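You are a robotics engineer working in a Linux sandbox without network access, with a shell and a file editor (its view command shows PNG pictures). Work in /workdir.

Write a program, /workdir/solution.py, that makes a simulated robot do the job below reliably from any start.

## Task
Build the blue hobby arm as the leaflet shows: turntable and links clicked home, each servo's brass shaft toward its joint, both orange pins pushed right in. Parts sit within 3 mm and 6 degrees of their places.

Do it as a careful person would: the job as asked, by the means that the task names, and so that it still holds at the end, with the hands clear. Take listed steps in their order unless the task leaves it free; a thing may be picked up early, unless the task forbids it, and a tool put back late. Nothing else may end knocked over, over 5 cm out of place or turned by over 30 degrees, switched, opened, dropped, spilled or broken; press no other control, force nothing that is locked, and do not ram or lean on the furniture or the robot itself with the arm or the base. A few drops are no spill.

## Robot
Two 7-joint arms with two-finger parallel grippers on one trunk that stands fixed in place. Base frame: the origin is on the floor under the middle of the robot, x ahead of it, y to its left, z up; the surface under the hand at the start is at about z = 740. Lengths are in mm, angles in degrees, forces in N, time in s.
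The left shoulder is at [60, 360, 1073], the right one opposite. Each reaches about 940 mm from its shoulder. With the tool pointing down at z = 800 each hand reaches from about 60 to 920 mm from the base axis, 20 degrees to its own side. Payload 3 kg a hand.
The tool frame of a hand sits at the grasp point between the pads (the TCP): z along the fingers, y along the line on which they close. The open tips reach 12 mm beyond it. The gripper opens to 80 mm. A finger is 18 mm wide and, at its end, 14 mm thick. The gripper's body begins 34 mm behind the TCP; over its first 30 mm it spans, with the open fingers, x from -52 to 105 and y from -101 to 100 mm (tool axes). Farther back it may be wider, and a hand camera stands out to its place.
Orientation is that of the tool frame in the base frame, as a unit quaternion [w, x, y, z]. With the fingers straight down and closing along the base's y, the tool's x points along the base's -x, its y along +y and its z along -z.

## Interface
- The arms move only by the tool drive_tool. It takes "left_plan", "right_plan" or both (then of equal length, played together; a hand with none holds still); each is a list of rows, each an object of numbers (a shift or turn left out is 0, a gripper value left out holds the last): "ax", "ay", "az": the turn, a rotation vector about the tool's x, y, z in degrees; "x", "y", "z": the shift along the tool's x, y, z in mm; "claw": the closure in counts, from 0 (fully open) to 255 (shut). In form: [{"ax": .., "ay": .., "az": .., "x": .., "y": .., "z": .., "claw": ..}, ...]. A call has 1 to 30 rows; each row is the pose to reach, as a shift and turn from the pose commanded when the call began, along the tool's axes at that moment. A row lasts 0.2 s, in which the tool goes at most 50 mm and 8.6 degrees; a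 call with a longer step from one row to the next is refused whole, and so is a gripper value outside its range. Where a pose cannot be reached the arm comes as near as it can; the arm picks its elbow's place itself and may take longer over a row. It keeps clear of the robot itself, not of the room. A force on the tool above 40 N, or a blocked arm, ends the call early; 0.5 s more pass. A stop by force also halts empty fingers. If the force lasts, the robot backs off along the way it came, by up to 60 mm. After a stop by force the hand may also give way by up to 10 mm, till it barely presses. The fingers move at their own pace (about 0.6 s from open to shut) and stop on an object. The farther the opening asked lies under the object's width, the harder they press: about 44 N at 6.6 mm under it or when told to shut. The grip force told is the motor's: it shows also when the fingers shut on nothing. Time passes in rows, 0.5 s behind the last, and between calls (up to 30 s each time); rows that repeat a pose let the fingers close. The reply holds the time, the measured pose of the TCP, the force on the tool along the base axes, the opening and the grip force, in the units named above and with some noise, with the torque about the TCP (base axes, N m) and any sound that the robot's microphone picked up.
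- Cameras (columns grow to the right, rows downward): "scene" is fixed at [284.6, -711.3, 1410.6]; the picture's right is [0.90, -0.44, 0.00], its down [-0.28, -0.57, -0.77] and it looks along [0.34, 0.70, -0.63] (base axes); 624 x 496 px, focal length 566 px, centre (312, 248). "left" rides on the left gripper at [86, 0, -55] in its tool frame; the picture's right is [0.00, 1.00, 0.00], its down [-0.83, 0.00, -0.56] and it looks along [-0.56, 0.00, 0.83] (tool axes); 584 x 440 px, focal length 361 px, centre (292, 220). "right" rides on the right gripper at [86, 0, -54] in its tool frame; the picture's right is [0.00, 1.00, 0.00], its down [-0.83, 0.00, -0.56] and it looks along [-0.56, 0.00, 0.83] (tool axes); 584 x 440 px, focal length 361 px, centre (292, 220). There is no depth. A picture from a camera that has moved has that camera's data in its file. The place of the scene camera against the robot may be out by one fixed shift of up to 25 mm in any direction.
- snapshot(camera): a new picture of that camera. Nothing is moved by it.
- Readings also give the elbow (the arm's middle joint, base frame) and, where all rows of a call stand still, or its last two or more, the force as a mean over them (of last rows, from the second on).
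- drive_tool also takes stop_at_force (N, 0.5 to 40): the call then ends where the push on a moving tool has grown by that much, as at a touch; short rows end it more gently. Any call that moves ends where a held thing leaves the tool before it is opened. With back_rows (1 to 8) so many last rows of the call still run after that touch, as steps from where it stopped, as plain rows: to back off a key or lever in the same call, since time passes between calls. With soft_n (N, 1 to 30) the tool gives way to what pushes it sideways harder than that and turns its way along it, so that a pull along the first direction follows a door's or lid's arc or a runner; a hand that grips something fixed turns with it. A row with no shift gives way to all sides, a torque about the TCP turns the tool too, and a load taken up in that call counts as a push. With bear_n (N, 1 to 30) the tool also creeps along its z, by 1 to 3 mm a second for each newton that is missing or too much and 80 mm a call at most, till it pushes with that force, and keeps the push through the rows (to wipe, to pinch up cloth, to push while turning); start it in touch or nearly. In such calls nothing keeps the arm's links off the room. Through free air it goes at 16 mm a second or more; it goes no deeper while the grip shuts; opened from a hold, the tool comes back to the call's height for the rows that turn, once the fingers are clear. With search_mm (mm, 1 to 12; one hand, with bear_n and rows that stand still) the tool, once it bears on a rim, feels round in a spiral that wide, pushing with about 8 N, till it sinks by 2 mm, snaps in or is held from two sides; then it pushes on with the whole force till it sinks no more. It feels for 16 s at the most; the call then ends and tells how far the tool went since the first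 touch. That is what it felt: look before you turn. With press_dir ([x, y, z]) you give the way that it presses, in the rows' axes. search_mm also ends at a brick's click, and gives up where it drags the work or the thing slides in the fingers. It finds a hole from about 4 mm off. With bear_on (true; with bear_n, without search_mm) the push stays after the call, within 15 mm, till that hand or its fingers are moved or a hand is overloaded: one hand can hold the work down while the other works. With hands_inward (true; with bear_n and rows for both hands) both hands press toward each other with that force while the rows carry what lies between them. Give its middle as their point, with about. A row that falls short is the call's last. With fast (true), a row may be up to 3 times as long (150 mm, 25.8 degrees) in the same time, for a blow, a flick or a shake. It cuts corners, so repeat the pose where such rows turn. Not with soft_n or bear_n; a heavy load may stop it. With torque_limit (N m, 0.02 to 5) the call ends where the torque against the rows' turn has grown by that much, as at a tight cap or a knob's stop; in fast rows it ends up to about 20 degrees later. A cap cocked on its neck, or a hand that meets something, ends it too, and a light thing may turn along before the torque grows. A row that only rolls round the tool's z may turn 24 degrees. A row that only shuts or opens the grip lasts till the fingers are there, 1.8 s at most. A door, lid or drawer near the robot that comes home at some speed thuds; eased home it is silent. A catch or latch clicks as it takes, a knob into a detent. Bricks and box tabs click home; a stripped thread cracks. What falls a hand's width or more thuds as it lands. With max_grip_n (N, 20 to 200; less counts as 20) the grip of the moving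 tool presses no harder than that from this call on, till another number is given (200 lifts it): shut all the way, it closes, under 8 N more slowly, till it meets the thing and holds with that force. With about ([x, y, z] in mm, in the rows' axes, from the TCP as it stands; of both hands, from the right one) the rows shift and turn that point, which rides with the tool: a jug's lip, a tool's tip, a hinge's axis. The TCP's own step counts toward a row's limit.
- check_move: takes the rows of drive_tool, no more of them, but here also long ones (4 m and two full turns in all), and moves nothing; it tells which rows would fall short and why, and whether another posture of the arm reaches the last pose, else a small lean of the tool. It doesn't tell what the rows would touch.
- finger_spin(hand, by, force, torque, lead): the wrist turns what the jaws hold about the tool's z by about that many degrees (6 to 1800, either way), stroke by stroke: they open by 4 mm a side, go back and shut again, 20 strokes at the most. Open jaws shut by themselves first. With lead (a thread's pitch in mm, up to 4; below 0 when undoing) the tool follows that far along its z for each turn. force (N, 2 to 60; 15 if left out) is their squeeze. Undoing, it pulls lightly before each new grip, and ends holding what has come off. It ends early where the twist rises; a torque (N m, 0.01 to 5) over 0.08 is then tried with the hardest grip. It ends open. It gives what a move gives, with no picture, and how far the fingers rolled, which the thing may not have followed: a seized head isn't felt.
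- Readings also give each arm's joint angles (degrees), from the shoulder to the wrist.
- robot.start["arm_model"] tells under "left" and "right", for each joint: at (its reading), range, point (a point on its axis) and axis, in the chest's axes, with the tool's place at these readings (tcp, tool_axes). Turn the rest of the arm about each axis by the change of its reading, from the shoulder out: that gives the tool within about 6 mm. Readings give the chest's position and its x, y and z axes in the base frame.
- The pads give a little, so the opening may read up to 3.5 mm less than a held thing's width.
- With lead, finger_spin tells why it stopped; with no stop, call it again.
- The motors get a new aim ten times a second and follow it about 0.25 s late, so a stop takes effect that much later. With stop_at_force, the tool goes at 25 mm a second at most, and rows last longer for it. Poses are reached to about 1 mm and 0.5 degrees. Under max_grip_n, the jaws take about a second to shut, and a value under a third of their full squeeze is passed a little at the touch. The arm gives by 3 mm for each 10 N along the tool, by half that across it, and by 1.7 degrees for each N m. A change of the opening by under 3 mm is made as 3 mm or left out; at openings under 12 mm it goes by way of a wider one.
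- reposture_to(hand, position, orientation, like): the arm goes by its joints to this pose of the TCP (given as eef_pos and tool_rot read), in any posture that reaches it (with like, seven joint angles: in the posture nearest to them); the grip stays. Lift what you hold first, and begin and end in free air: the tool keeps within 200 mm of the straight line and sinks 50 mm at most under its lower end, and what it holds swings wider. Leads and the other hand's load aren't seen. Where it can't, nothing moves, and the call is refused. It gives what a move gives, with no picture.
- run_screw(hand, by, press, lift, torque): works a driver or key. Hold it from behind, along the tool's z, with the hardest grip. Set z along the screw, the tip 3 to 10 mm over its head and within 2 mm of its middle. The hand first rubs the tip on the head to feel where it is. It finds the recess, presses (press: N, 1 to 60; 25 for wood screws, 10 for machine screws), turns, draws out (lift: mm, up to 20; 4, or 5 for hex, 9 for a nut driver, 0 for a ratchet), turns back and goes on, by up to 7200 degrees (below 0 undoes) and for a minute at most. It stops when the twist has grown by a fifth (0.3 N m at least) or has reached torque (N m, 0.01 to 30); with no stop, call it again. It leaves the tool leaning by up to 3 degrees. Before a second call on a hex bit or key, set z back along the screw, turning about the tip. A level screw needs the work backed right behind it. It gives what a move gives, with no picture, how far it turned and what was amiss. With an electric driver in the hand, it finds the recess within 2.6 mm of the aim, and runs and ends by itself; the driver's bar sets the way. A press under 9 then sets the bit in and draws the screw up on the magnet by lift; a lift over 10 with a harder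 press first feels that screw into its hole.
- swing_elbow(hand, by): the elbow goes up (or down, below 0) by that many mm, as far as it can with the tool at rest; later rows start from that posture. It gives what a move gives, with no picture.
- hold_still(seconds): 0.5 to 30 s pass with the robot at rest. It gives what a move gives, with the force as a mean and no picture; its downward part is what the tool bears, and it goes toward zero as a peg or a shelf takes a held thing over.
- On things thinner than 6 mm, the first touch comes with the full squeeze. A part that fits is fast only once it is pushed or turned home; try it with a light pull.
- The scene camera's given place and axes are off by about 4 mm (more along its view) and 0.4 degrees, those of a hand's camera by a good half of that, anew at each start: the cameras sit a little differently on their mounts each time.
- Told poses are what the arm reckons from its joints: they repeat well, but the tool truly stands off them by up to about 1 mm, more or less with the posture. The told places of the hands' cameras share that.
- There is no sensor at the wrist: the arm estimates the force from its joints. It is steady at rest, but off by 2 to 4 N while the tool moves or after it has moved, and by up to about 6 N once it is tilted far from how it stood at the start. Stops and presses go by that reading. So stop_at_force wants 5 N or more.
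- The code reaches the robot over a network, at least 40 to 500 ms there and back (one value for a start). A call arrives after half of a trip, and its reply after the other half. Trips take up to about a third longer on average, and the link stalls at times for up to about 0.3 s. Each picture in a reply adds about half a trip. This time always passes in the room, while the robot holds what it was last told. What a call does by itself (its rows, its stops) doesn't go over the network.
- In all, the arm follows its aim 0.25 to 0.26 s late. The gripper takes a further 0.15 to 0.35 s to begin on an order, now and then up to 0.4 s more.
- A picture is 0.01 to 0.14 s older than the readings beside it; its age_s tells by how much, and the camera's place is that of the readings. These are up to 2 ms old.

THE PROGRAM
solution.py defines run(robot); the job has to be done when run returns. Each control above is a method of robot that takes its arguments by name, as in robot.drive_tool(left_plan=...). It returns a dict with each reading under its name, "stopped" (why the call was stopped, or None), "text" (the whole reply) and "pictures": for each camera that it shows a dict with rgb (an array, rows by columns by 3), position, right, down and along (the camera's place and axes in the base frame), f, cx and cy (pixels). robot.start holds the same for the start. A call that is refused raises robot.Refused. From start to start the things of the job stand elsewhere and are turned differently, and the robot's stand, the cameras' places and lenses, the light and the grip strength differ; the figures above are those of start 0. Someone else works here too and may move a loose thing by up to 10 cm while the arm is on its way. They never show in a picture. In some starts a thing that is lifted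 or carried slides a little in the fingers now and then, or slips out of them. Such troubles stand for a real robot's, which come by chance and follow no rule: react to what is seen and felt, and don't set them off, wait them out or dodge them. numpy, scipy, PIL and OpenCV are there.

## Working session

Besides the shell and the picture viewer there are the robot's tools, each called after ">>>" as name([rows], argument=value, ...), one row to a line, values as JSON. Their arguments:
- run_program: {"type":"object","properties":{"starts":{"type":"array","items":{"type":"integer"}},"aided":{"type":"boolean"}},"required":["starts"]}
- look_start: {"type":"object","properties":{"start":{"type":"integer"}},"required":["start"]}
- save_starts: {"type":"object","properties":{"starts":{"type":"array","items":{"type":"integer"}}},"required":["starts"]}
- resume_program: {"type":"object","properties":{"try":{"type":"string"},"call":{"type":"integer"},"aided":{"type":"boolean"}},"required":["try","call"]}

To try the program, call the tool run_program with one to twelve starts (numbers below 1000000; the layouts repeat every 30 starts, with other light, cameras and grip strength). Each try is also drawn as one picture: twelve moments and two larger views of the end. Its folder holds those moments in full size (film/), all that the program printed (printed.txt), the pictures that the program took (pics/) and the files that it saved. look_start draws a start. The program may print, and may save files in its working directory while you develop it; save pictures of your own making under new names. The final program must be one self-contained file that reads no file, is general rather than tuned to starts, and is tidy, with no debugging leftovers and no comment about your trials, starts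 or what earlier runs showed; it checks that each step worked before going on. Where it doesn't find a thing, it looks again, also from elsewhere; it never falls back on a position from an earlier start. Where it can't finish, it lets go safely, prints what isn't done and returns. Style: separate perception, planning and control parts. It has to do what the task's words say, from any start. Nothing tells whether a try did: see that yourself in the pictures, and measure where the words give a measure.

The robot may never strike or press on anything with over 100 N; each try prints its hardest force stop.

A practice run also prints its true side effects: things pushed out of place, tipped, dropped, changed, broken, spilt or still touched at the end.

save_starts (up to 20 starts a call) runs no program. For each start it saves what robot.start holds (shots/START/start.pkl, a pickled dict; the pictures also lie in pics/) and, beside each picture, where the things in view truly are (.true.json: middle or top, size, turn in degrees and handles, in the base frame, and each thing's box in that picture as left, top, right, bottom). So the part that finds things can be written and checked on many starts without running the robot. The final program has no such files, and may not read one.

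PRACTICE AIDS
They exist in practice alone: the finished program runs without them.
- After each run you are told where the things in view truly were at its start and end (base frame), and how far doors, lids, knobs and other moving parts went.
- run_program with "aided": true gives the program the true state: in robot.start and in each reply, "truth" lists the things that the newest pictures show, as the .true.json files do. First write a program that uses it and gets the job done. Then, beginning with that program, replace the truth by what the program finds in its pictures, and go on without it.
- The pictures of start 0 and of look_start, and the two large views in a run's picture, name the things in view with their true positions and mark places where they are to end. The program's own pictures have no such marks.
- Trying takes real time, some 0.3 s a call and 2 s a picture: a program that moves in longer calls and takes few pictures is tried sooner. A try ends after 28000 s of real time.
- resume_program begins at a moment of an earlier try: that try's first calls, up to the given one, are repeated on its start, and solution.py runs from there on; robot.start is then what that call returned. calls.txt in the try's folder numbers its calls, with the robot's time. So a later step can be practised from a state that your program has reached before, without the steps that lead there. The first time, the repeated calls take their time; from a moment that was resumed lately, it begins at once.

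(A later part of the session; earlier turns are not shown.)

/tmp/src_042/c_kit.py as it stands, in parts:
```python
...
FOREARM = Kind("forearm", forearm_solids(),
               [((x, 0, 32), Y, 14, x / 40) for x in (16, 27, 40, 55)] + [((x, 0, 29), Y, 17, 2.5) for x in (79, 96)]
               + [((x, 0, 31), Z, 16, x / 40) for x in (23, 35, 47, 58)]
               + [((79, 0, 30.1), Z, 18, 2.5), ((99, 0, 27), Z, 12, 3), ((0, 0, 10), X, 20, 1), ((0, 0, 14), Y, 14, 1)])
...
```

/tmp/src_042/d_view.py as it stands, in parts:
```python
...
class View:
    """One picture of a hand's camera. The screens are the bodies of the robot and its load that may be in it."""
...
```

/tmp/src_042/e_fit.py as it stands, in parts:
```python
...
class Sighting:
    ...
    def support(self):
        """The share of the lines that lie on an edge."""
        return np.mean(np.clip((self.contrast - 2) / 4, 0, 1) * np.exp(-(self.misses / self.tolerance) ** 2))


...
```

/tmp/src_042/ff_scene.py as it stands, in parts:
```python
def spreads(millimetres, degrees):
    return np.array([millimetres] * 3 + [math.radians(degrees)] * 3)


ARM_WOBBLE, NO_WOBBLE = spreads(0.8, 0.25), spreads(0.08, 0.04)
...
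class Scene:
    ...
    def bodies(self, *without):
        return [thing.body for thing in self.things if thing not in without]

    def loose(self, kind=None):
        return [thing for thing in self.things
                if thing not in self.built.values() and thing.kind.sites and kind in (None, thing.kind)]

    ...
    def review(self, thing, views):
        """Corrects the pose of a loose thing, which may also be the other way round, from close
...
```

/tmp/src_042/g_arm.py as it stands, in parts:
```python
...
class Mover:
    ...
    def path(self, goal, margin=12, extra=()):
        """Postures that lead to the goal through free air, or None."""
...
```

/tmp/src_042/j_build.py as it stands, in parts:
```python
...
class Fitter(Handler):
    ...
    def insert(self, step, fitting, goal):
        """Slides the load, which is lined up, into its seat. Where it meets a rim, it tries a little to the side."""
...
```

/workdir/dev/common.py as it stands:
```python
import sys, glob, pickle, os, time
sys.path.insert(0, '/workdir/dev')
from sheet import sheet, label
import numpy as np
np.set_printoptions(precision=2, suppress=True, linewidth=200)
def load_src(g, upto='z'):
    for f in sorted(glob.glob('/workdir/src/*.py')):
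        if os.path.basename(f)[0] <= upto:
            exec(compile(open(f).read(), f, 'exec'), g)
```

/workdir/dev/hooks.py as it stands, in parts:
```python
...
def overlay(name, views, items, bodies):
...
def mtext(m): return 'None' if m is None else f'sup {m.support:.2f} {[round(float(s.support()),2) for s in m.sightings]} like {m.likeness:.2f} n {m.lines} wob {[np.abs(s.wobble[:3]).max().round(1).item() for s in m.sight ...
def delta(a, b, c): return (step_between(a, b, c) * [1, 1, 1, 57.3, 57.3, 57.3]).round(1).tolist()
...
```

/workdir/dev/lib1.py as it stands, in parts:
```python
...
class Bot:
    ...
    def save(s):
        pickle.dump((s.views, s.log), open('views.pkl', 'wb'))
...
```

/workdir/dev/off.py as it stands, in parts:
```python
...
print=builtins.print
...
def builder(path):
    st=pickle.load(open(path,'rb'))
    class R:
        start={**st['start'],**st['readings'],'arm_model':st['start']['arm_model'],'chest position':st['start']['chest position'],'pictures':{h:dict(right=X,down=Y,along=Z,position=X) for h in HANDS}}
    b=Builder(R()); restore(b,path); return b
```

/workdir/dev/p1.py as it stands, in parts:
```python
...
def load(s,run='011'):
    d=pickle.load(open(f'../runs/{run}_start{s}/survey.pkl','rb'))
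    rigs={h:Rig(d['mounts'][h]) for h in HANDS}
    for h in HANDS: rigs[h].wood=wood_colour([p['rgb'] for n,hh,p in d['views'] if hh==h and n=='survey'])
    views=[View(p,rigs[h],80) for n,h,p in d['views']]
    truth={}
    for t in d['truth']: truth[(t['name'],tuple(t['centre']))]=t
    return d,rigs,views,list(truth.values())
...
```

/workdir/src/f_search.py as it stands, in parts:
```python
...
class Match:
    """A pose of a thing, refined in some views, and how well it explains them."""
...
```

```bash
cd /workdir; cat src/*.py > solution.py; cp -r src /tmp/src_043; export OMP_NUM_THREADS=1 OPENBLAS_NUM_THREADS=1; python3 dev/palmstat.py 043; dev/lg2.sh 043_start33; sed -n 295,325p src/j_build.py; grep -n "STEPS" -A22 src/c_kit.py | sed -n 1,70p
```

```text
43_start108 rel [ 0.2 -0.9  0.1] str [0.2, 0.7] straight 1.6 lat [-0.2  0.2] f [0.4 2.2] [1.1 2. ] fy [0.1 0.1] rr
043_start33 rel [-0.1 -0.5  1.6] str [0.2, 0.4] straight 0.1 lat [ 0.4 -0.2] f [0.7 0.3] [1.  0.4] fy [-1.6 -2. ] rr
043_start39 rel [0.5 0.5 0.2] str [-0.1, -0.6] straight -0.4 lat [0.5 0.5] f [0.1 0.8] [ 0.7 -0.4] fy [ 0.3 -0.6] rr
043_start42 rel [ 0.1 -0.2  2.3] str [-0.1, 0.0] straight 0.2 lat [ 0.1 -0.2] f [-0.1  0.2] [0.9 0.7] fy [-3.2 -2. ] rr
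043_start49 rel [-0.2 -0.1  0.3] str [0.0, -0.0] straight -0.8 lat [ 0.5 -0. ] f [ 0.1 -0.3] [ 0.1 -0.5] fy [-0.9 -0.8] rr
043_start52 rel [-0.3  0.2 -0.6] str [0.5, -0.1] straight -1.9 lat [0.1 0.2] f [ 0.5 -1. ] [-0.6 -1.6] fy [0.5 0.5] rr
043_start58 rel [-0.6 -0.6 -0.8] str [0.7, 0.3] straight -1.3 lat [ 0.2 -0.1] f [ 0.2 -1.3] [-0.1 -1.6] fy [-0.1  0.9] rr
043_start59 rel [0.3 2.  1.1] str [0.1, -2.5] straight 2.1 lat [-0.2  0.3] f [-1.5  3.1] [0.5 2.5] fy [-1.2 -0.6] rr
043_start61 rel [ 0.  -0.2  0.5] str [0.3, 0.1] straight 0.1 lat [0.4 0.4] f [0.1 0.3] [0.9 1.1] fy [-0.8  0.3] rr
043_start78 rel [-0.2  0.4  0.2] str [0.3, -0.6] straight 0.6 lat [-1.  -0.1] f [-0.5  1.1] [-0.4  0.1] fy [-0.3 -1. ] rr
mean [-0.02  0.08  0.49  0.21 -0.23  0.03  0.06  0.09  0.01  0.53  0.41  0.28 -0.71 -0.54]
sd   [0.33 0.78 0.89 0.24 0.85 1.15 0.44 0.24 0.6  1.29 0.6  1.29 1.04 0.94]
/workdir/runs/043_start33
63 base [669.1 64.7 740. ] good 0.5898199473151339 missing [] views 26 | 63 crowded ['upper arm', 'joint pin'] 
70 GRAS upper arm l24 | 77 LAY DOWN | 80 STOP[-0.4 1.8 -1.9] 
90 GRAS joint pin r0 | 97 LAY DOWN | 99 STOP[0.1 0.8 1.0] | 109 search joint pin (([-203., 91., -3.]), ([-0.01, -1. , -0. ])) | 113 review base motor None [0.0, 0.0, 0.0, 0.0, 0.0, 0.0] | 113 !! the base motor is not where it was. | 119 search base motor (([-150., 118., 4.]), ([-0.01, 0.01, 1. ])) | (-5.0 190.9 0.6) 
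123 GRAS base motor l1 | 130 FIT base motor l0 | (23.6 1.2 0.7) | c0.5/0.9 [-0.2 0.2 6.6] | (0.1 0.3 0.5) | (-20.1 230.9 0.1) 
168 GRAS ring bearing l0 | 175 FIT ring bearing l0 | (19.3 1.1 0.1) | c0.0/0.2 [1.2 1.6 2.3] | (0.1 0.4 0.1) | (-29.8 186.8 157.6) 
206 GRAS turntable l0 | 213 FIT turntable l0 | (19.2 1.0 0.5) | c1.4/0.5 [-2.2 1.0 6.1] | (1.6 0.3 0.3) | press | 263 snap[-7.3 3.7 20.4] | c7.9/0.8 [-7.9 3.3 20.8] snap | (0.3 0.1 0.3) | (-36.5 193.3 113.9) 
278 GRAS large servo l10 | 286 FIT large servo l10 | (33.2 1.4 0.4) | c0.3/0.2 [0.8 -0.1 0.8] | (0.0 0.2 0.7) | (-83.8 258.5 144.8) 
325 GRAS upper arm r14 | 335 FIT upper arm r90 | (60.9 2.4 0.3) | (59.8 0.1 0.3) | c-0.2/0.2 [-2.0 1.8 -0.6] | (0.9 0.4 0.5) | press | 421 snap[-4.0 -4.7 22.9] | c4.6/0.3 [-4.9 -3.2 21.8] snap | (-0.1 0.2 0.3) | (96.2 61.2 5.8) 
439 GRAS joint pin l15 | 446 FIT joint pin l47 | (33.5 1.2 0.7) | c-0.8/0.5 [0.0 -0.9 -1.2] | (5.9 0.6 2.9) | press | c-0.1/0.2 [-0.6 -0.4 -4.0] | (0.8 0.5 3.5) | (-136.0 110.2 178.2) 
525 GRAS forearm l19 | 532 !! the forearm is not where it was. | 542 search forearm (([ 32., -174., -4.]), ([0.02, 1. , 0.01])) | (-135.9 110.4 178.3) 
548 GRAS forearm l20 | 555 !! the forearm is not where it was. | 565 search forearm (([ 32., -174., -4.]), ([0.02, 1. , 0.01])) | (-135.9 110.5 178.3) 
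571 GRAS forearm l20 | 578 !! the forearm is not where it was. | 588 search forearm (([ 32., -174., -4.]), ([0.02, 1. , 0.01])) | (-136.0 110.7 178.3) 
594 GRAS forearm l20 | 605 HAND  r30 | 620 FIT forearm r30 | (59.3 0.2 0.2) | c0.0/0.4 [-0.4 0.7 -3.2] | (1.2 0.2 0.5) | press | 714 snap[-5.3 -3.7 18.0] | c4.3/0.6 [-4.3 -4.2 17.0] snap | (0.3 0.3 0.4) | (178.8 187.8 30.1) 
729 GRAS joint pin r0 | 738 FIT joint pin r0 | (34.0 0.4 0.5) | c16.4/1.2 [-3.6 -2.8 -1.7] | c17.2/1.5 [-5.6 2.0 -3.9] | c17.1/1.6 [-4.2 -1.0 -3.7] | c17.0/0.6 [-5.0 -0.5 -2.7] | c15.7/1.0 [-3.3 -0.1 -3.9] | c-0.0/0.3 [-2.3 0.4 -0.5] | (6.1 0.7 3.6) | press | c-0.4/0.1 [1.2 -2.2 0.8] | (0.4 0.5 2.6) | (-134.6 129.6 1.1) 
847 GRAS small servo r1 | 855 FIT small servo r0 | (34.9 0.5 2.6) | (34.6 0.6 1.9) | nopoke | c0.2/0.3 [0.0 -1.7 -1.9] | (0.1 0.1 1.4) | (-154.1 297.5 108.6) 
913 GRAS gripper palm r5 | 920 FIT gripper palm r10 | (28.4 0.9 0.6) | c0.3/0.5 [-1.6 1.9 -0.9] | (-0.0 0.4 0.5) | (-163.8 148.3 116.6) 
963 GRAS gripper finger r12 | 970 FIT gripper finger r0 | (24.9 0.6 0.8) | c0.2/0.4 [-0.8 0.9 -0.2] | straighten 0.2 | (0.0 0.4 1.0) | (-163.8 224.2 124.6) 
1012 GRAS gripper finger r12 | 1020 FIT gripper finger r0 | 1026 anchor gripper palm sup 0.59 [0.6, 0.57] like 0.68 n 571 wob [0.1, 0.1 | (23.9 1.5 0.8) | c-0.3/0.3 [2.6 -1.6 0.4] | straighten 0.4 | 1057 anchor gripper palm sup 0.58 [0.58, 0.59] like 0.70 n 737 wob [0.3, 0. | (0.0 0.5 2.3) | (-0.0 0.4 1.0) | (0.7 0.4 3.6) | (0.6 0.4 3.3) | (0.1 0.2 1.1) | (0.2 0.5 2.1) | 1089 anchor gripper palm sup 0.57 [0.55, 0.59] like 0.73 n 851 wob [0.3, 0. | (0.2 0.3 0.9) | (0.0 0.6 2.5) | 1093 PRINT The arm is built.
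        self.draw_back(giver, -Access.RETREAT * machine.tool(giver)[:3, 2])
        self.check_load()

    def set_aside(self, thing, views):
        """Moves a loose thing to a bare spot; returns whether there was a way to pick it up."""
        space = self.space(thing)
        for find_picks in (self.planner.picks, self.planner.rough_picks):
            picks = find_picks(space, thing)
            picks = varied(picks, 24) if len(picks) > 120 else picks
            layings = self.planner.layings(space, thing, [pick.grip for pick in picks], HANDS, self.scene.base)
            plan = best_of(pairings(picks, layings))
            if plan:
                self.grasp(thing, plan.chosen[0], views)
                self.lay_down()
                return True
        return False


SEARCH = lifted(np.vstack([(0, 0), circle(0.9, 6)[[0, 3, 1, 4, 2, 5]], circle(1.8, 8, 0.5)]), 0)


class Fitter(Handler):
    """Puts parts into their seats, presses them home and checks them."""

    def joint_points(self, step, part):
        """Points on a part and on its parent near the place where they meet."""
        points = np.vstack([part.probes, self.scene.parent(step).probes])
        order = np.argsort(np.linalg.norm(points - self.scene.seat(step)[:3, 3], axis=1))
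        return points[order[:len(points) * 2 // 3]]

    def line_up(self, step, fitting, hands):
269:STEPS = [Step(MOTOR, BASE, shift(0, 0, 5), 8, (0, 0, 29.6)),
270-         Step(RING, BASE, shift(0, 0, 20), 4, (0, 25, 10)),
271-         Step(TURNTABLE, BASE, shift(0, 0, 30), 5, (0, -10, 52), click=31),
272-         Step(LARGE_SERVO, TURNTABLE, shift(0, 17.9, 6), 18, (0, 3, 40)),
273-         Step(UPPER_ARM, TURNTABLE, shift(0, -15.82, 6), 46, (28, 0, 134), click=29, shortfall=1),
274-         Step(PIN, TURNTABLE, shift(0, -28.8, 36) @ ALONG_Y, 25, (0, 0, -16), way=Z, shortfall=6),
275-         Step(FOREARM, UPPER_ARM, shift(28, 0, 88), 46, (27, 0, 38.9), click=23, shortfall=2),
276-         Step(PIN, UPPER_ARM, shift(28, -13, 118) @ ALONG_Y, 25, (0, 0, -16), way=Z, shortfall=6),
277-         Step(SMALL_SERVO, UPPER_ARM, shift(28, 28, 99.3), 20, (0, 3, 23.4), shortfall=0.5),
278-         Step(PALM, FOREARM, shift(79.27, 0, 25), 14, (2, 0, 36.3), shortfall=0.5),
279-         Step(FINGER, PALM, shift(18.55, 22, 12), 10, (0, 0, 25.3), shortfall=0.8),
280-         Step(FINGER, PALM, shift(18.55, -22, 12), 10, (0, 0, 25.3), shortfall=0.8)]
281-
282-PAD_MIDDLE, EMPTY_JAWS = 2.6, 0.8
283-
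284-
285-def jaw_solids(opening):
286-    knee = np.array([(8, -6), (10, -34), (26, -34), (26, -22), (14.5, -4)]) + (opening / 2, 0)
287-    jaw = (box(17.6, (opening / 2, opening / 2 + 14), (-6.5, 11.7), OTHER)
288-           + placed(turn(Z, 90), plate(knee, (-10.5, 10.5), OTHER)))
289-    return jaw + placed(turn(Z, 180), jaw)
290-
291-
```

```bash
cd /workdir; grep -E "^\[(52[0-9]|53[0-3]|555|578|60[01]) " runs/043_start33/log.txt | cut -c1-220 | grep -v "drive" ; ls runs/043_start33/o5[2-9]* runs/043_start33/o60*; cat src/e_fit.py
```

```text
[525 999s] review forearm sup 0.74 [0.81, 0.69] like 0.97 n 956 wob [0.2, 0.1] [0.0, -0.0, 0.3, 0.1, 1.4, 0.0]
[525 999s] misplacement out/aside/angle [-136.03  110.18  178.2 ]
[525 1036s] GRASP forearm left grip [0. 9. 7.] w20 tilt 19 open 34 cost 0.8+1.1 at [ 688.8 -157.1  756.8]
[532 1043s] review forearm sup 0.60 [0.8, 0.67, 0.35] like 0.96 n 1448 wob [0.2, 0.2, 0.4] [0.1, -0.0, 0.1, 0.0, 0.5, 0.1]
[532 1043s] PRINT Trying again: the forearm is not where it was.
[532 1043s] CHECKPOINT
[555 1138s] review forearm sup 0.65 [0.84, 0.82, 0.32] like 0.97 n 1410 wob [0.2, 0.1, 0.3] [0.0, 0.1, 0.1, 0.0, 1.2, 0.1]
[555 1138s] PRINT Trying again: the forearm is not where it was.
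[555 1138s] CHECKPOINT
[578 1216s] review forearm sup 0.64 [0.84, 0.81, 0.3] like 0.97 n 1409 wob [0.2, 0.2, 0.1] [-0.1, 0.1, 0.1, 0.0, 1.4, 0.1]
[578 1216s] PRINT Trying again: the forearm is not where it was.
[578 1216s] CHECKPOINT
[601 1267s] review forearm sup 0.70 [0.85, 0.76, 0.51] like 0.98 n 1382 wob [0.2, 0.2, 0.3] [0.0, 0.2, -0.0, 0.2, 1.8, 0.2]
runs/043_start33/o525_review.jpg
runs/043_start33/o532_review.jpg
runs/043_start33/o548_review.jpg
runs/043_start33/o555_review.jpg
runs/043_start33/o571_review.jpg
runs/043_start33/o578_review.jpg
runs/043_start33/o594_review.jpg
runs/043_start33/o601_review.jpg


# How the pictures show each colour of the kit.
SHOWN_AS = {BLUE: (BLUE,), NAVY: (NAVY, BLACK), BLACK: (BLACK,), ORANGE: (ORANGE,), GREY: (GREY, WHITE, BLACK),
            WHITE: (WHITE, GREY), METAL: (WHITE, GREY), BRASS: (BRASS, ORANGE, WOOD)}
VIEW_WOBBLE = np.array([0.35] * 3 + [math.radians(0.12)] * 3)
FREE = np.array([30.0] * 3 + [0.5] * 3)
ON_TABLE = np.array([30, 30, 0.02, 1e-4, 1e-4, 0.5])


class Sighting:
    """The lines of a thing in one view. The view may be off by a little: its wobble."""

    def __init__(self, view, kind, where, bodies):
        self.view, self.shape, self.wobble = view, kind.shape, np.zeros(6)
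        self.points, self.tangents = view.lines(kind.shape, where, bodies)

    def match(self, where, reach):
        """Finds the picture's edges within reach (pixels) of the lines."""
        centre = apply(where, self.shape.centre)
        seen_at = nudged(where, self.wobble, centre)
        points = apply(seen_at, self.points)
        pixels, normals, gain = self.view.normals(points, self.tangents @ seen_at[:3, :3].T)
        self.rates = np.hstack([gain, np.cross(points - centre, gain)])
        self.misses, self.contrast = self.view.edges_near(pixels, normals, reach)
        self.offsets = self.misses + self.rates @ self.wobble
        self.tolerance = np.maximum(0.35 * np.linalg.norm(gain, axis=1), 0.8)

    def equations(self, step, reach, wobble):
        """The robust normal equations for a step of the thing, with the wobble worked out."""
        self.misses = self.offsets - self.rates @ (step + self.wobble)
        weights = np.clip((self.contrast - 2) / 14, 0, 1) / (1 + (self.misses / (0.25 * reach)) ** 2) ** 2
        weighted = self.rates.T * (weights / (0.3 * reach + 0.4) ** 2)
        normal, right = weighted @ self.rates, weighted @ self.offsets
        yielding = np.linalg.inv(normal + np.diag(wobble ** -2))
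        self.wobble = yielding @ (right - normal @ step)
        return normal - normal @ yielding @ normal, right - normal @ yielding @ right

    def support(self):
        """The share of the lines that lie on an edge."""
        return np.mean(np.clip((self.contrast - 2) / 4, 0, 1) * np.exp(-(self.misses / self.tolerance) ** 2))


def sightings(kind, where, views, bodies):
    found = [Sighting(view, kind, where, bodies) for view in views]
    return [sighting for sighting in found if len(sighting.points) >= 12]


def refine(kind, guess, views, bodies, slack=None, reach=3.0, wobble=VIEW_WOBBLE,
           shares=(1, 0.7, 0.5, 0.35, 0.2, 0)):
    """The pose that lays a thing's lines on the pictures' edges, and its sightings.
    The slack is how far the guess may be off (six spreads or their covariance), the reach is in mm."""
    slack = (ON_TABLE if kind.upright else FREE) if slack is None else slack
    stiffness = np.diag(slack ** -2.0) if slack.ndim == 1 else np.linalg.inv(slack)
    where, seen, moved = guess, [], np.inf
    for share in shares:
        centre = apply(where, kind.shape.centre)
        if moved > 1.2:
            seen, moved = sightings(kind, where, views, bodies), 0
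        if not seen:
            return guess, []
        reaches = [max(share * reach * s.view.focal / np.linalg.norm(centre - s.view.eye), 1.5) for s in seen]
        for sighting, pixels in zip(seen, reaches):
            sighting.match(where, pixels)
        step, back = np.zeros(6), step_between(where, guess, centre)
        for ease in (3, 1.5, 1):
            normals, rights = zip(*[s.equations(step, ease * pixels, wobble) for s, pixels in zip(seen, reaches)])
            step = np.linalg.solve(sum(normals) + stiffness, sum(rights) + stiffness @ back)
        where = nudged(where, step, centre)
        moved += np.linalg.norm(step[:3]) + np.linalg.norm(step[3:]) * kind.shape.radius
    return where, seen


def evidence(seen):
    """The share of the lines in some sightings that fits, and their count."""
    counts = [len(sighting.points) for sighting in seen]
    return sum(sighting.support() * count for sighting, count in zip(seen, counts)) / max(sum(counts), 1), sum(counts)


def likeness(kind, where, views, bodies):
    """How much of a thing's visible surface has the right colour in the pictures; small patches count for more."""
    points, normals, colours = kind.patches
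    right, seen = np.zeros(len(points)), np.zeros(len(points))
    for view in views:
        facing = (unit(apply(inverse(where), view.eye) - points) * normals).sum(1)
        telling = (facing > 0.2) & ((colours != METAL) | (normals @ where[2, :3] > 0.6))
        telling[telling] = view.shows(kind.shape, where, points[telling], bodies)
        shown = view.at(view.colours, view.project(apply(where, points))[0])
        fits = sum((colours == colour) & np.isin(shown, SHOWN_AS[colour]) for colour in set(colours))
        right, seen = right + telling * facing * fits, seen + telling * facing
    right, seen = np.bincount(colours, right), np.bincount(colours, seen) + 1e-9
    return float(np.average(right / seen, weights=np.sqrt(seen)))


def calibrate(base, views):
    """Finds how the cameras sit and how far the arms' readings are off, from views of the base."""
    rigs = list(dict.fromkeys(view.rig for view in views))
    rig_slack = np.array([2, 2, 4] + [math.radians(0.25)] * 3 + [0.6] * 3)
    stiffness = np.diag(np.concatenate([ON_TABLE] + [rig_slack] * len(rigs)) ** -2.0)
    for reach in (5, 4, 3, 2.5, 2, 1.5, 1, 0.6, 0):
        seen, maps, reaches = sightings(BASE, base.pose, views, []), [], []
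        for sighting in seen:
            view, first = sighting.view, 6 + 9 * rigs.index(sighting.view.rig)
            axes, lever = view.camera[:3, :3], base.centre - view.eye
            rates = np.eye(6, len(stiffness))
            rates[:3, first:first + 9] = np.hstack([-axes, -np.cross(axes.T, lever).T, np.eye(3)])
            rates[3:, first + 3:first + 6] = -axes
            maps.append(rates)
            reaches.append(max(reach * view.focal / np.linalg.norm(lever), 2))
            sighting.match(base.pose, reaches[-1])
        back = np.concatenate([np.zeros(6)] + [
            [*step_between(inverse(rig.told_mount), inverse(rig.mount), np.zeros(3)), *-rig.offset] for rig in rigs])
        step = np.zeros(len(stiffness))
        for ease in (3, 1.5, 1):
            normal, right = stiffness.copy(), stiffness @ back
            for sighting, rates, pixels in zip(seen, maps, reaches):
                own_normal, own_right = sighting.equations(rates @ step, ease * pixels, VIEW_WOBBLE)
                normal, right = normal + rates.T @ own_normal @ rates, right + rates.T @ own_right
            step = np.linalg.solve(normal, right)
        base.pose = nudged(base.pose, step[:6], base.centre)
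        for rig, change in zip(rigs, step[6:].reshape(-1, 9)):
            rig.mount, rig.offset = rig.mount @ nudged(np.eye(4), change[:6], np.zeros(3)), rig.offset + change[6:]
        for view in views:
            view.settle()
    return seen
```

View /workdir/runs/043_start33/o532_review.jpg

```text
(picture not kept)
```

```bash
cd /workdir; grep -n "class Match" -A48 src/f_search.py; cat src/d_view.py | sed -n 60,178p
```

```text
197:class Match:
198-    """A pose of a thing, refined in some views, and how well it explains them."""
199-
200-    def __init__(self, kind, guess, views, bodies, **how):
201-        self.kind = kind
202-        self.pose, self.sightings = refine(kind, guess, views, bodies, **how)
203-        self.support, self.lines = evidence(self.sightings)
204-        self.likeness = likeness(kind, self.pose, views, bodies)
205-        self.merit = (self.support - 0.3) * (self.likeness + 0.2) * math.sqrt(self.lines)
206-
207-    def fits(self, view):
208-        """Whether one of the views, by itself, does not deny the match."""
209-        support, lines = evidence([sighting for sighting in self.sightings if sighting.view is view])
210-        return lines < 25 or support > 0.4
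211-
212-    def as_seen(self, view):
213-        """The pose at which one of the views, with its own small error, shows the thing."""
214-        wobble = next((sighting.wobble for sighting in self.sightings if sighting.view is view), np.zeros(6))
215-        return nudged(self.pose, wobble, apply(self.pose, self.kind.shape.centre))
216-
217-    @property
218-    def is_sound(self):
219-        return self.support > 0.45 and self.likeness > 0.35
220-
221-
222-def is_possible(kind, where, bodies):
223-    """Whether a thing there would be on or near the table, and not inside another."""
224-    points = apply(where, kind.skin[0])
225-    gaps = np.min([shape.gap(apply(inverse(place), points), 1) for shape, place in bodies], 0)
226-    return TABLE - 3.5 < points[:, 2].min() < TABLE + 45 and gaps.min() > -3.5 and np.mean(gaps < 1) < 0.8
227-
228-
229-def best_views(views, point, count):
230-    """So many of the views that show a point: near ones, from different sides."""
231-    views = [view for view in views for pixel in [view.project(point[None])[0]]
232-             if view.covers(pixel, 8)[0] and view.at(view.clear, pixel)[0]]
233-    ways = np.array([view.eye - point for view in views]).reshape(-1, 3)
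234-    worth, chosen = np.linalg.norm(ways, axis=1) ** -0.5, []
235-    while len(chosen) < min(count, len(views)):
236-        chosen.append(worth.argmax())
237-        worth = worth * np.minimum(1.2 * np.linalg.norm(unit(ways) - unit(ways[chosen[-1]]), axis=1) + 0.05, 1)
238-        worth[chosen] = -1
239-    return [views[i] for i in chosen]
240-
241-
242-def likely_poses(kind, views, bodies, low, high):
243-    """Batches of poses that a thing may have in an area of the table: by its colours and, if blue, by its lines."""
244-    template, cell = template_of(kind), max(2.5, kind.shape.radius / 40)
245-    height = min(kind.shape.high[2], 140) if kind.upright else 2 * kind.shape.radius + 10
    def jaws(self):
        return jaw_shape(self.opening), self.tool

    @cached_property
    def light(self):
        """The smoothed picture in linear light, where edges lie at their true places."""
        return cv2.GaussianBlur((self.rgb.astype(np.float32) / 255) ** GAMMA, (0, 0), 0.7)

    @cached_property
    def colours(self):
        """The colour class of every pixel, judged against the table's colour."""
        logs = np.log(cv2.GaussianBlur(self.rgb.astype(np.float32), (0, 0), 0.8) + 6) - np.log(self.rig.wood + 6)
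        red, blue, level = logs[..., 0] - logs[..., 1], logs[..., 2] - logs[..., 1], logs[..., 1]
        rules = [(BLUE, (red < -0.38) & (blue > 0.3)), (NAVY, (blue > 0.5) & (red < 0.1)),
                 (ORANGE, (red > 0.2) & (red < 0.9) & (blue < -0.3)), (OTHER, (np.abs(red) > 0.38) | (blue > 0.5)),
                 (BRASS, blue < -0.28), (BLACK, level < -0.85), (WOOD, red - blue > -0.19), (WHITE, level > 0.1)]
        return np.select([rule for _, rule in rules], [colour for colour, _ in rules], GREY).astype(np.uint8)

    @cached_property
    def clear(self):
        """The pixels that the robot does not hide."""
        return ~widened(self.silhouette([self.jaws] + self.screens), 7)

    @cached_property
    def scale(self):
        """The size of every pixel near the table; 0 where its ray does not go down."""
        pixels = np.stack(np.meshgrid(np.arange(self.width), np.arange(self.height)), -1)
        sinking = -self.rays(pixels)[..., 2].astype(np.float32)
        return np.where(sinking > 0.15, (self.eye[2] - TABLE - 10) / self.focal / np.maximum(sinking, 0.15), 0)

    def project(self, points):
        local = (points - self.eye) @ self.camera[:3, :3]
        depth = np.maximum(local[..., 2], 1.0)
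        return local[..., :2] / depth[..., None] * self.focal + self.centre, depth

    def rays(self, pixels):
        flat = (pixels - self.centre) / self.focal
        return np.concatenate([flat, np.ones(flat.shape[:-1] + (1,))], -1) @ self.camera[:3, :3].T

    def covers(self, pixels, border=0):
        return ((pixels[..., 0] >= border) & (pixels[..., 0] <= self.width - 1 - border)
                & (pixels[..., 1] >= border) & (pixels[..., 1] <= self.height - 1 - border))

    def at(self, image, pixels):
        columns, rows = np.clip(np.rint(pixels), 0, (self.width - 1, self.height - 1)).astype(int).T
        return image[rows, columns]

    def on_level(self, image, corner, cell, counts):
        """An image as it falls on a level grid with its first cell at the corner."""
        lens = np.array([[self.focal, 0, self.centre[0]], [0, self.focal, self.centre[1]], Z])
        mapping = lens @ self.camera[:3, :3].T @ np.array([cell * X, cell * Y, corner - self.eye]).T
        return cv2.warpPerspective(image, mapping, tuple(counts), flags=cv2.INTER_NEAREST | cv2.WARP_INVERSE_MAP)

    def silhouette(self, bodies):
        mask = np.zeros((self.height, self.width), np.uint8)
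        for shape, where in bodies:
            into_camera = inverse(self.camera) @ where
            for solid in shape.solids:
                corners = apply(into_camera, solid.corners)
                front, behind = corners[corners[:, 2] >= 10], corners[corners[:, 2] < 10]
                if len(front) and len(behind):
                    way = behind - front[:, None]
                    cuts = front[:, None] + way * (10 - front[:, None, 2:]) / way[..., 2:]
                    front = np.vstack([front, cuts.reshape(-1, 3)])
                if len(front):
                    pixels = front[:, :2] / front[:, 2:] * self.focal + self.centre
                    cv2.fillConvexPoly(mask, cv2.convexHull(np.rint(pixels * 4).astype(np.int32)), 1, shift=2)
        return mask > 0

    def shows(self, shape, where, points, bodies):
        """Which points on a shape (in its frame) are in the picture and hidden by nothing."""
        world = apply(where, points)
        seen = self.covers(self.project(world)[0], 3)
        for body, place, shrink in ([(shape, where, 0.15), (*self.jaws, -1.2)]
                                    + [(*screen, -1.5) for screen in self.screens] + [(*b, 0.1) for b in bodies]):
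            eye, local = apply(inverse(place), self.eye), apply(inverse(place), world[seen])
            way = unit(local - eye)
            near = np.linalg.norm(np.cross(body.centre - eye, way), axis=1) < body.radius + 2
            if near.any():
                seen[np.flatnonzero(seen)[near]] = body.hits(eye, local[near], shrink)[0] > 1
        return seen

    def lines(self, shape, where, bodies):
        """Points and tangents (in the shape's frame) of the lines that it shows in this picture."""
        eye = apply(inverse(where), self.eye)
        stride = max(1, round(1.8 * np.linalg.norm(eye - shape.centre) / self.focal))
        points, tangents = [np.vstack(pair)[::stride] for pair in zip(shape.creases, shape.contours(eye))]
        end_on = np.abs((unit(points - eye) * tangents).sum(1)) > 0.97
        seen = self.shows(shape, where, points, bodies) & ~end_on
        return points[seen], tangents[seen]

    def normals(self, points, tangents):
        """Pixels of points on lines, the lines' normals in the picture, and how
        a point's shift in space moves it along that normal (pixels per mm)."""
        pixels, depth = self.project(points)
        along = unit(self.project(points + 0.1 * tangents)[0] - pixels)
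        normals = np.stack([-along[:, 1], along[:, 0]], 1)
        tilt = -(normals * (pixels - self.centre)).sum(1)
        gain = np.column_stack([normals * self.focal, tilt]) / depth[:, None]
        return pixels, normals, gain @ self.camera[:3, :3].T

    def edges_near(self, pixels, normals, reach):
        """Offset along each normal of the likeliest edge, and its contrast per pixel."""
        span = math.ceil(2 * reach) + 2
        steps = np.arange(-span, span + 1) / 2
        along = np.stack([normals[:, 1], -normals[:, 0]], 1)
        line = pixels[:, None] + normals[:, None] * steps[:, None]
        profile = sum(cv2.remap(self.light, (line + side * along[:, None]).astype(np.float32), None,
                                cv2.INTER_LINEAR, borderMode=cv2.BORDER_REPLICATE) for side in (-1.2, 0, 1.2)) / 3
        slope = np.linalg.norm(profile[:, 2:] - profile[:, :-2], axis=2)
        levels = 255 * profile ** (1 / GAMMA)
        contrast = np.linalg.norm(levels[:, 3:-1] - levels[:, 1:-3], axis=2)
        before, here, after = slope[:, :-2], slope[:, 1:-1], slope[:, 2:]
        places = steps[2:-2]
        merit = np.where((here >= before) & (here > after), np.sqrt(contrast) * np.exp(-(places / reach) ** 2), 0)
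        rows, best = np.arange(len(pixels)), merit.argmax(1)
        before, here, after = before[rows, best], here[rows, best], after[rows, best]
        fine = 0.25 * (before - after) / np.minimum(before - 2 * here + after, -1e-9)
        return places[best] + np.clip(fine, -0.5, 0.5), np.where(merit[rows, best] > 0, contrast[rows, best], 0)
```

```bash
cd /workdir; python3 -c "
from PIL import Image
a=Image.open('runs/043_start33/o532_review.jpg').crop((2130,240,2628,450)).resize((1494,630),Image.BICUBIC)
b=Image.open('runs/043_start33/o601_review.jpg').crop((2130,240,2628,450)).resize((1494,630),Image.BICUBIC)
m=Image.new('RGB',(1494,1260)); m.paste(a,(0,0)); m.paste(b,(0,630)); m.save('m.png')"; cat dev/replay.py; cat dev/off.py; grep -n "failed" src/*.py
```

```text
"""Views rebuilt from the pictures of a run."""
from common import *
load_src(globals())
import json
from PIL import Image
def pic(path):
    d=json.load(open(path[:-4]+'.json')); d['rgb']=np.array(Image.open(path).convert('RGB')); return d
def views_of(run, upto):
    files=sorted(glob.glob(f'/workdir/runs/{run}/pics/*_left.png')+glob.glob(f'/workdir/runs/{run}/pics/*_right.png'), key=lambda p:int(os.path.basename(p).split('_')[0]))
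    a=math.atan2(0.56,0.83)
    mount=pose(np.array([[0,1,0],[-math.cos(a),0,-math.sin(a)],[-math.sin(a),0,math.cos(a)]]).T,(86,0,-54.5))
    rigs={h:Rig(mount.copy()) for h in HANDS}; views=[]
    for f in files:
        n,h=os.path.basename(f)[:-4].split('_')
        if 0<int(n)<=upto: views.append(View(pic(f),rigs[h],80)); views[-1].n=int(n)
    for r in rigs.values(): r.wood=wood_colour([v.rgb for v in views if v.rig is r][:1])
    return views
"""Offline builder restored from a checkpoint."""
from common import *
load_src(globals())
_cwd=os.getcwd(); os.makedirs('/tmp/off',exist_ok=True); os.chdir('/tmp/off')
exec(open('/workdir/dev/hooks.py').read()); os.chdir(_cwd)
print=builtins.print
def log(*a): builtins.print(*a)
def builder(path):
    st=pickle.load(open(path,'rb'))
    class R:
        start={**st['start'],**st['readings'],'arm_model':st['start']['arm_model'],'chest position':st['start']['chest position'],'pictures':{h:dict(right=X,down=Y,along=Z,position=X) for h in HANDS}}
    b=Builder(R()); restore(b,path); return b
src/h_plan.py:240:    """Chooses grips, places and viewpoints for two arms. It shuns the poses of the tool that have failed."""
src/h_plan.py:243:        self.arms, self.failed = arms, []
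src/h_plan.py:247:                       for bad in self.failed)
src/j_build.py:177:            self.planner.failed.append(tool)
```

View /workdir/m.png

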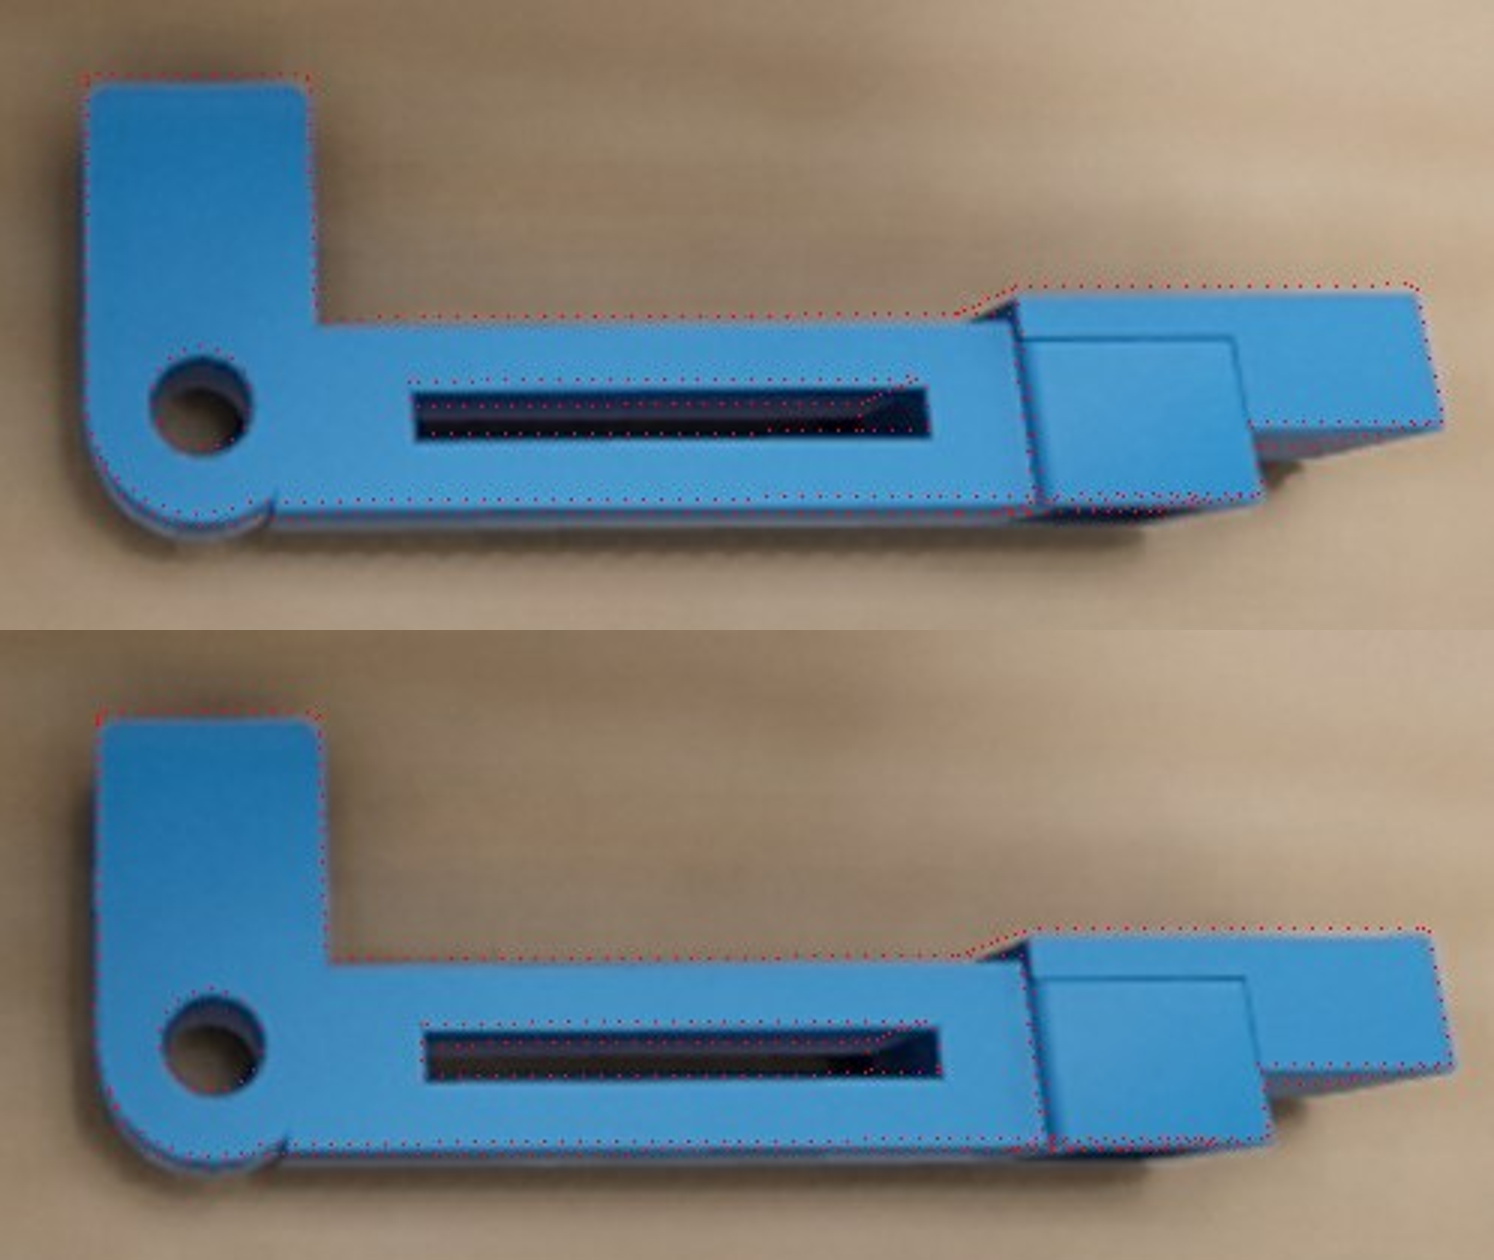

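```bash
cd /workdir; export OMP_NUM_THREADS=1 OPENBLAS_NUM_THREADS=1; ls runs/043_start33/pics | grep -E "^5(1|2|3)[0-9]_" | grep png; ls runs/043_start33/cp5*; sed -n 30,58p src/d_view.py; cat > /tmp/t1.py <<'E'
import sys; sys.path.insert(0,'/workdir/dev')
from off import *
import json
from PIL import Image
def pic(path):
    d=json.load(open(path[:-4]+'.json')); d['rgb']=np.array(Image.open(path).convert('RGB')); return d
R='/workdir/runs/043_start33/'
cp=[p for p in sorted(glob.glob(R+'cp5*.pkl'))][0]; print(cp)
b=builder(cp); sc=b.scene
fs=[f for f in sorted(glob.glob(R+'pics/5*_*.png')) if 519<int(os.path.basename(f)[:3])<=532]
print(fs)
views=[View(pic(f),b.machine.rigs[f[:-4].split('_')[-1]],34 if 'left' in f else 0) for f in fs]
t=sc.loose(FOREARM)[0]
sc.review(t,views[:-1])
m=sc.review(t,views)
for s in m.sightings: print(s.wobble*[1,1,1,57,57,57], np.percentile(s.misses,[10,25,50,75,90]), np.percentile(s.contrast,[10,50,90]), s.tolerance.mean(), s.support())
m=Match(FOREARM,t.pose,views[-1:],sc.bodies(t),slack=spreads(1.2,2),wobble=ARM_WOBBLE)
print(mtext(m), delta(t.pose,m.pose,t.centre))
overlay('/../../tmp/x',views[-1:],[(FOREARM,m.pose)],[]) if 0 else None
pickle.dump((m.pose,t.pose),open('/tmp/p.pkl','wb'))
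E
python3 /tmp/t1.py
```

```text
531_left.png
534_left.png
runs/043_start33/cp516.pkl
runs/043_start33/cp532.pkl
runs/043_start33/cp542.pkl
runs/043_start33/cp555.pkl
runs/043_start33/cp565.pkl
runs/043_start33/cp578.pkl
runs/043_start33/cp588.pkl
    def __init__(self, told_mount):
        self.told_mount, self.mount, self.offset, self.wood = told_mount, told_mount.copy(), np.zeros(3), None

    def true_tool(self, told):
        return shift(-self.offset) @ told


class View:
    """One picture of a hand's camera. The screens are the bodies of the robot and its load that may be in it."""

    def __init__(self, picture, rig, opening, screens=()):
        self.rgb, self.focal, self.rig, self.opening = picture["rgb"], picture["f"], rig, round(opening)
        self.centre = np.array([picture["cx"], picture["cy"]]) - 0.5
        self.height, self.width = self.rgb.shape[:2]
        self.told_tool, self.screens = told_camera(picture) @ inverse(rig.told_mount), list(screens)
        self.settle()

    def settle(self):
        """Takes over the rig's latest calibration."""
        self.tool = self.rig.true_tool(self.told_tool)
        self.camera = self.tool @ self.rig.mount

    def correct(self, change):
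        self.tool, self.camera = change @ self.tool, change @ self.camera

    @property
    def eye(self):
        return self.camera[:3, 3]

/workdir/runs/043_start33/cp516.pkl
['/workdir/runs/043_start33/pics/531_left.png']
review forearm None [0.0, 0.0, 0.0, 0.0, 0.0, 0.0]
review forearm sup 0.82 [0.82] like 0.87 n 203 wob [0.2] [0.4, -0.0, 0.1, 0.1, -0.1, 0.1]
[ 0.19 -0.02  0.06 -0.    0.    0.  ] [-0.51 -0.11 -0.01  0.11  0.41] [14.67 33.27 45.53] 0.7999999999999999 0.8226986840866861
sup 0.82 [0.82] like 0.88 n 203 wob [0.1] [0.2, -0.1, 0.0, 0.0, 0.0, 0.0]
```

```bash
cd /workdir; ls runs/043_start33/pics | grep png | sort -n | tr '\n' ' ' | cut -c1-2500; sed -n 515,535p runs/043_start33/calls.txt | cut -c1-120
```

```text
000_left.png 000_right.png 000_scene.png 003_right.png 008_left.png 013_right.png 017_left.png 020_left.png 022_left.png 025_left.png 027_left.png 030_left.png 033_left.png 035_left.png 038_left.png 040_left.png 044_left.png 049_right.png 052_right.png 054_right.png 057_right.png 059_right.png 061_right.png 064_right.png 068_right.png 070_right.png 073_right.png 075_right.png 079_right.png 086_left.png 088_left.png 092_left.png 109_right.png 112_right.png 116_right.png 130_left.png 132_left.png 134_left.png 137_left.png 139_left.png 141_left.png 143_left.png 146_left.png 148_left.png 150_left.png 154_left.png 164_left.png 165_right.png 193_left.png 195_left.png 198_left.png 200_left.png 203_left.png 213_left.png 214_right.png 234_left.png 237_left.png 239_left.png 241_left.png 244_left.png 254_left.png 255_right.png 278_left.png 281_left.png 286_left.png 306_left.png 311_left.png 314_left.png 317_left.png 322_left.png 329_left.png 330_right.png 360_left.png 363_left.png 365_left.png 367_left.png 373_right.png 382_right.png 383_left.png 385_right.png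 386_left.png 440_left.png 442_left.png 448_right.png 474_left.png 478_left.png 481_left.png 486_left.png 489_left.png 498_left.png 499_right.png 531_left.png 534_left.png 542_right.png 561_left.png 565_left.png 572_right.png 575_right.png 582_left.png 587_right.png 590_right.png 593_right.png 597_right.png 599_right.png 607_left.png 612_right.png 614_right.png 617_right.png 621_right.png 623_right.png 631_left.png 636_right.png 638_right.png 641_right.png 645_right.png 647_right.png 655_left.png 665_right.png 668_left.png 669_right.png 681_right.png 682_left.png 742_left.png 744_left.png 750_right.png 779_left.png 781_left.png 784_left.png 786_left.png 791_right.png 798_right.png 799_left.png 866_left.png 868_left.png 873_right.png 898_left.png 900_left.png 905_right.png 907_right.png 911_right.png 921_right.png 922_left.png 924_right.png 925_left.png 965_left.png 967_left.png 972_right.png 974_right.png 977_right.png 986_right.png 987_left.png 1019_right.png 1021_right.png 1023_right.png 1025_right.png 1028_right.png 1038_right.png 1039_left.png 1069_right.png 1071_right.png 1073_right.png 1075_right.png 1079_right.png 1088_right.png 1089_left.png 1119_right.png 1121_right.png 1126_left.png 1129_left.png 1131_left.png 1134_left.png 1136_left.png 1138_left.png 1140_left.png 1142_left.png 1147_right.png 1149_right.png 1151_right.png 1153_right.png 1155_right.png 1157_right.png 
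515 1014.2 s reposture_to
516 1014.4 s snapshot
517 1016.1 s reposture_to
518 1018.4 s reposture_to
519 1020.8 s reposture_to
520 1023.4 s reposture_to
521 1025.4 s reposture_to
522 1025.6 s snapshot
523 1031.2 s reposture_to
524 1032.3 s reposture_to
525 1032.5 s snapshot
526 1051.3 s reposture_to
527 1053.9 s reposture_to
528 1055.4 s drive_tool
529 1058.4 s reposture_to
530 1061.1 s reposture_to
531 1063.6 s reposture_to
532 1063.8 s snapshot
533 1067.7 s reposture_to
534 1069.8 s reposture_to
535 1072.0 s reposture_to
```

```bash
cd /workdir; export OMP_NUM_THREADS=1 OPENBLAS_NUM_THREADS=1; sed -i 's/if 519<int(os.path.basename(f)\[:3\])<=532/if 570<int(os.path.basename(f)[:3])<=582/' /tmp/t1.py; sed -i "s#pics/5\*_\*.png#pics/5??_*.png#" /tmp/t1.py; python3 /tmp/t1.py
```

```text
/workdir/runs/043_start33/cp516.pkl
['/workdir/runs/043_start33/pics/572_right.png', '/workdir/runs/043_start33/pics/575_right.png', '/workdir/runs/043_start33/pics/582_left.png']
review forearm sup 0.74 [0.81, 0.69] like 0.97 n 956 wob [0.2, 0.1] [0.0, -0.0, 0.3, 0.1, 1.4, 0.0]
review forearm sup 0.60 [0.8, 0.67, 0.35] like 0.96 n 1448 wob [0.2, 0.2, 0.4] [0.1, -0.0, 0.1, 0.0, 0.5, 0.1]
[-0.16  0.03  0.09 -0.05  0.04 -0.03] [-0.32 -0.11  0.07  0.28  0.56] [13.91 23.87 30.53] 0.800995390858171 0.8046675995621317
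[-0.17 -0.03  0.09  0.   -0.06 -0.05] [-1.33 -0.38  0.01  0.26  0.76] [ 4.37 19.88 26.28] 0.8165534928899316 0.6722282083143841
[ 0.42 -0.05  0.02 -0.01  0.09  0.16] [-2.27 -1.71 -0.6   0.53  0.95] [ 0.   33.46 52.48] 0.9052895969086943 0.3482165795260677
sup 0.75 [0.75] like 0.95 n 490 wob [0.0] [-0.0, 0.0, -0.0, 0.4, 5.3, 0.2]
```

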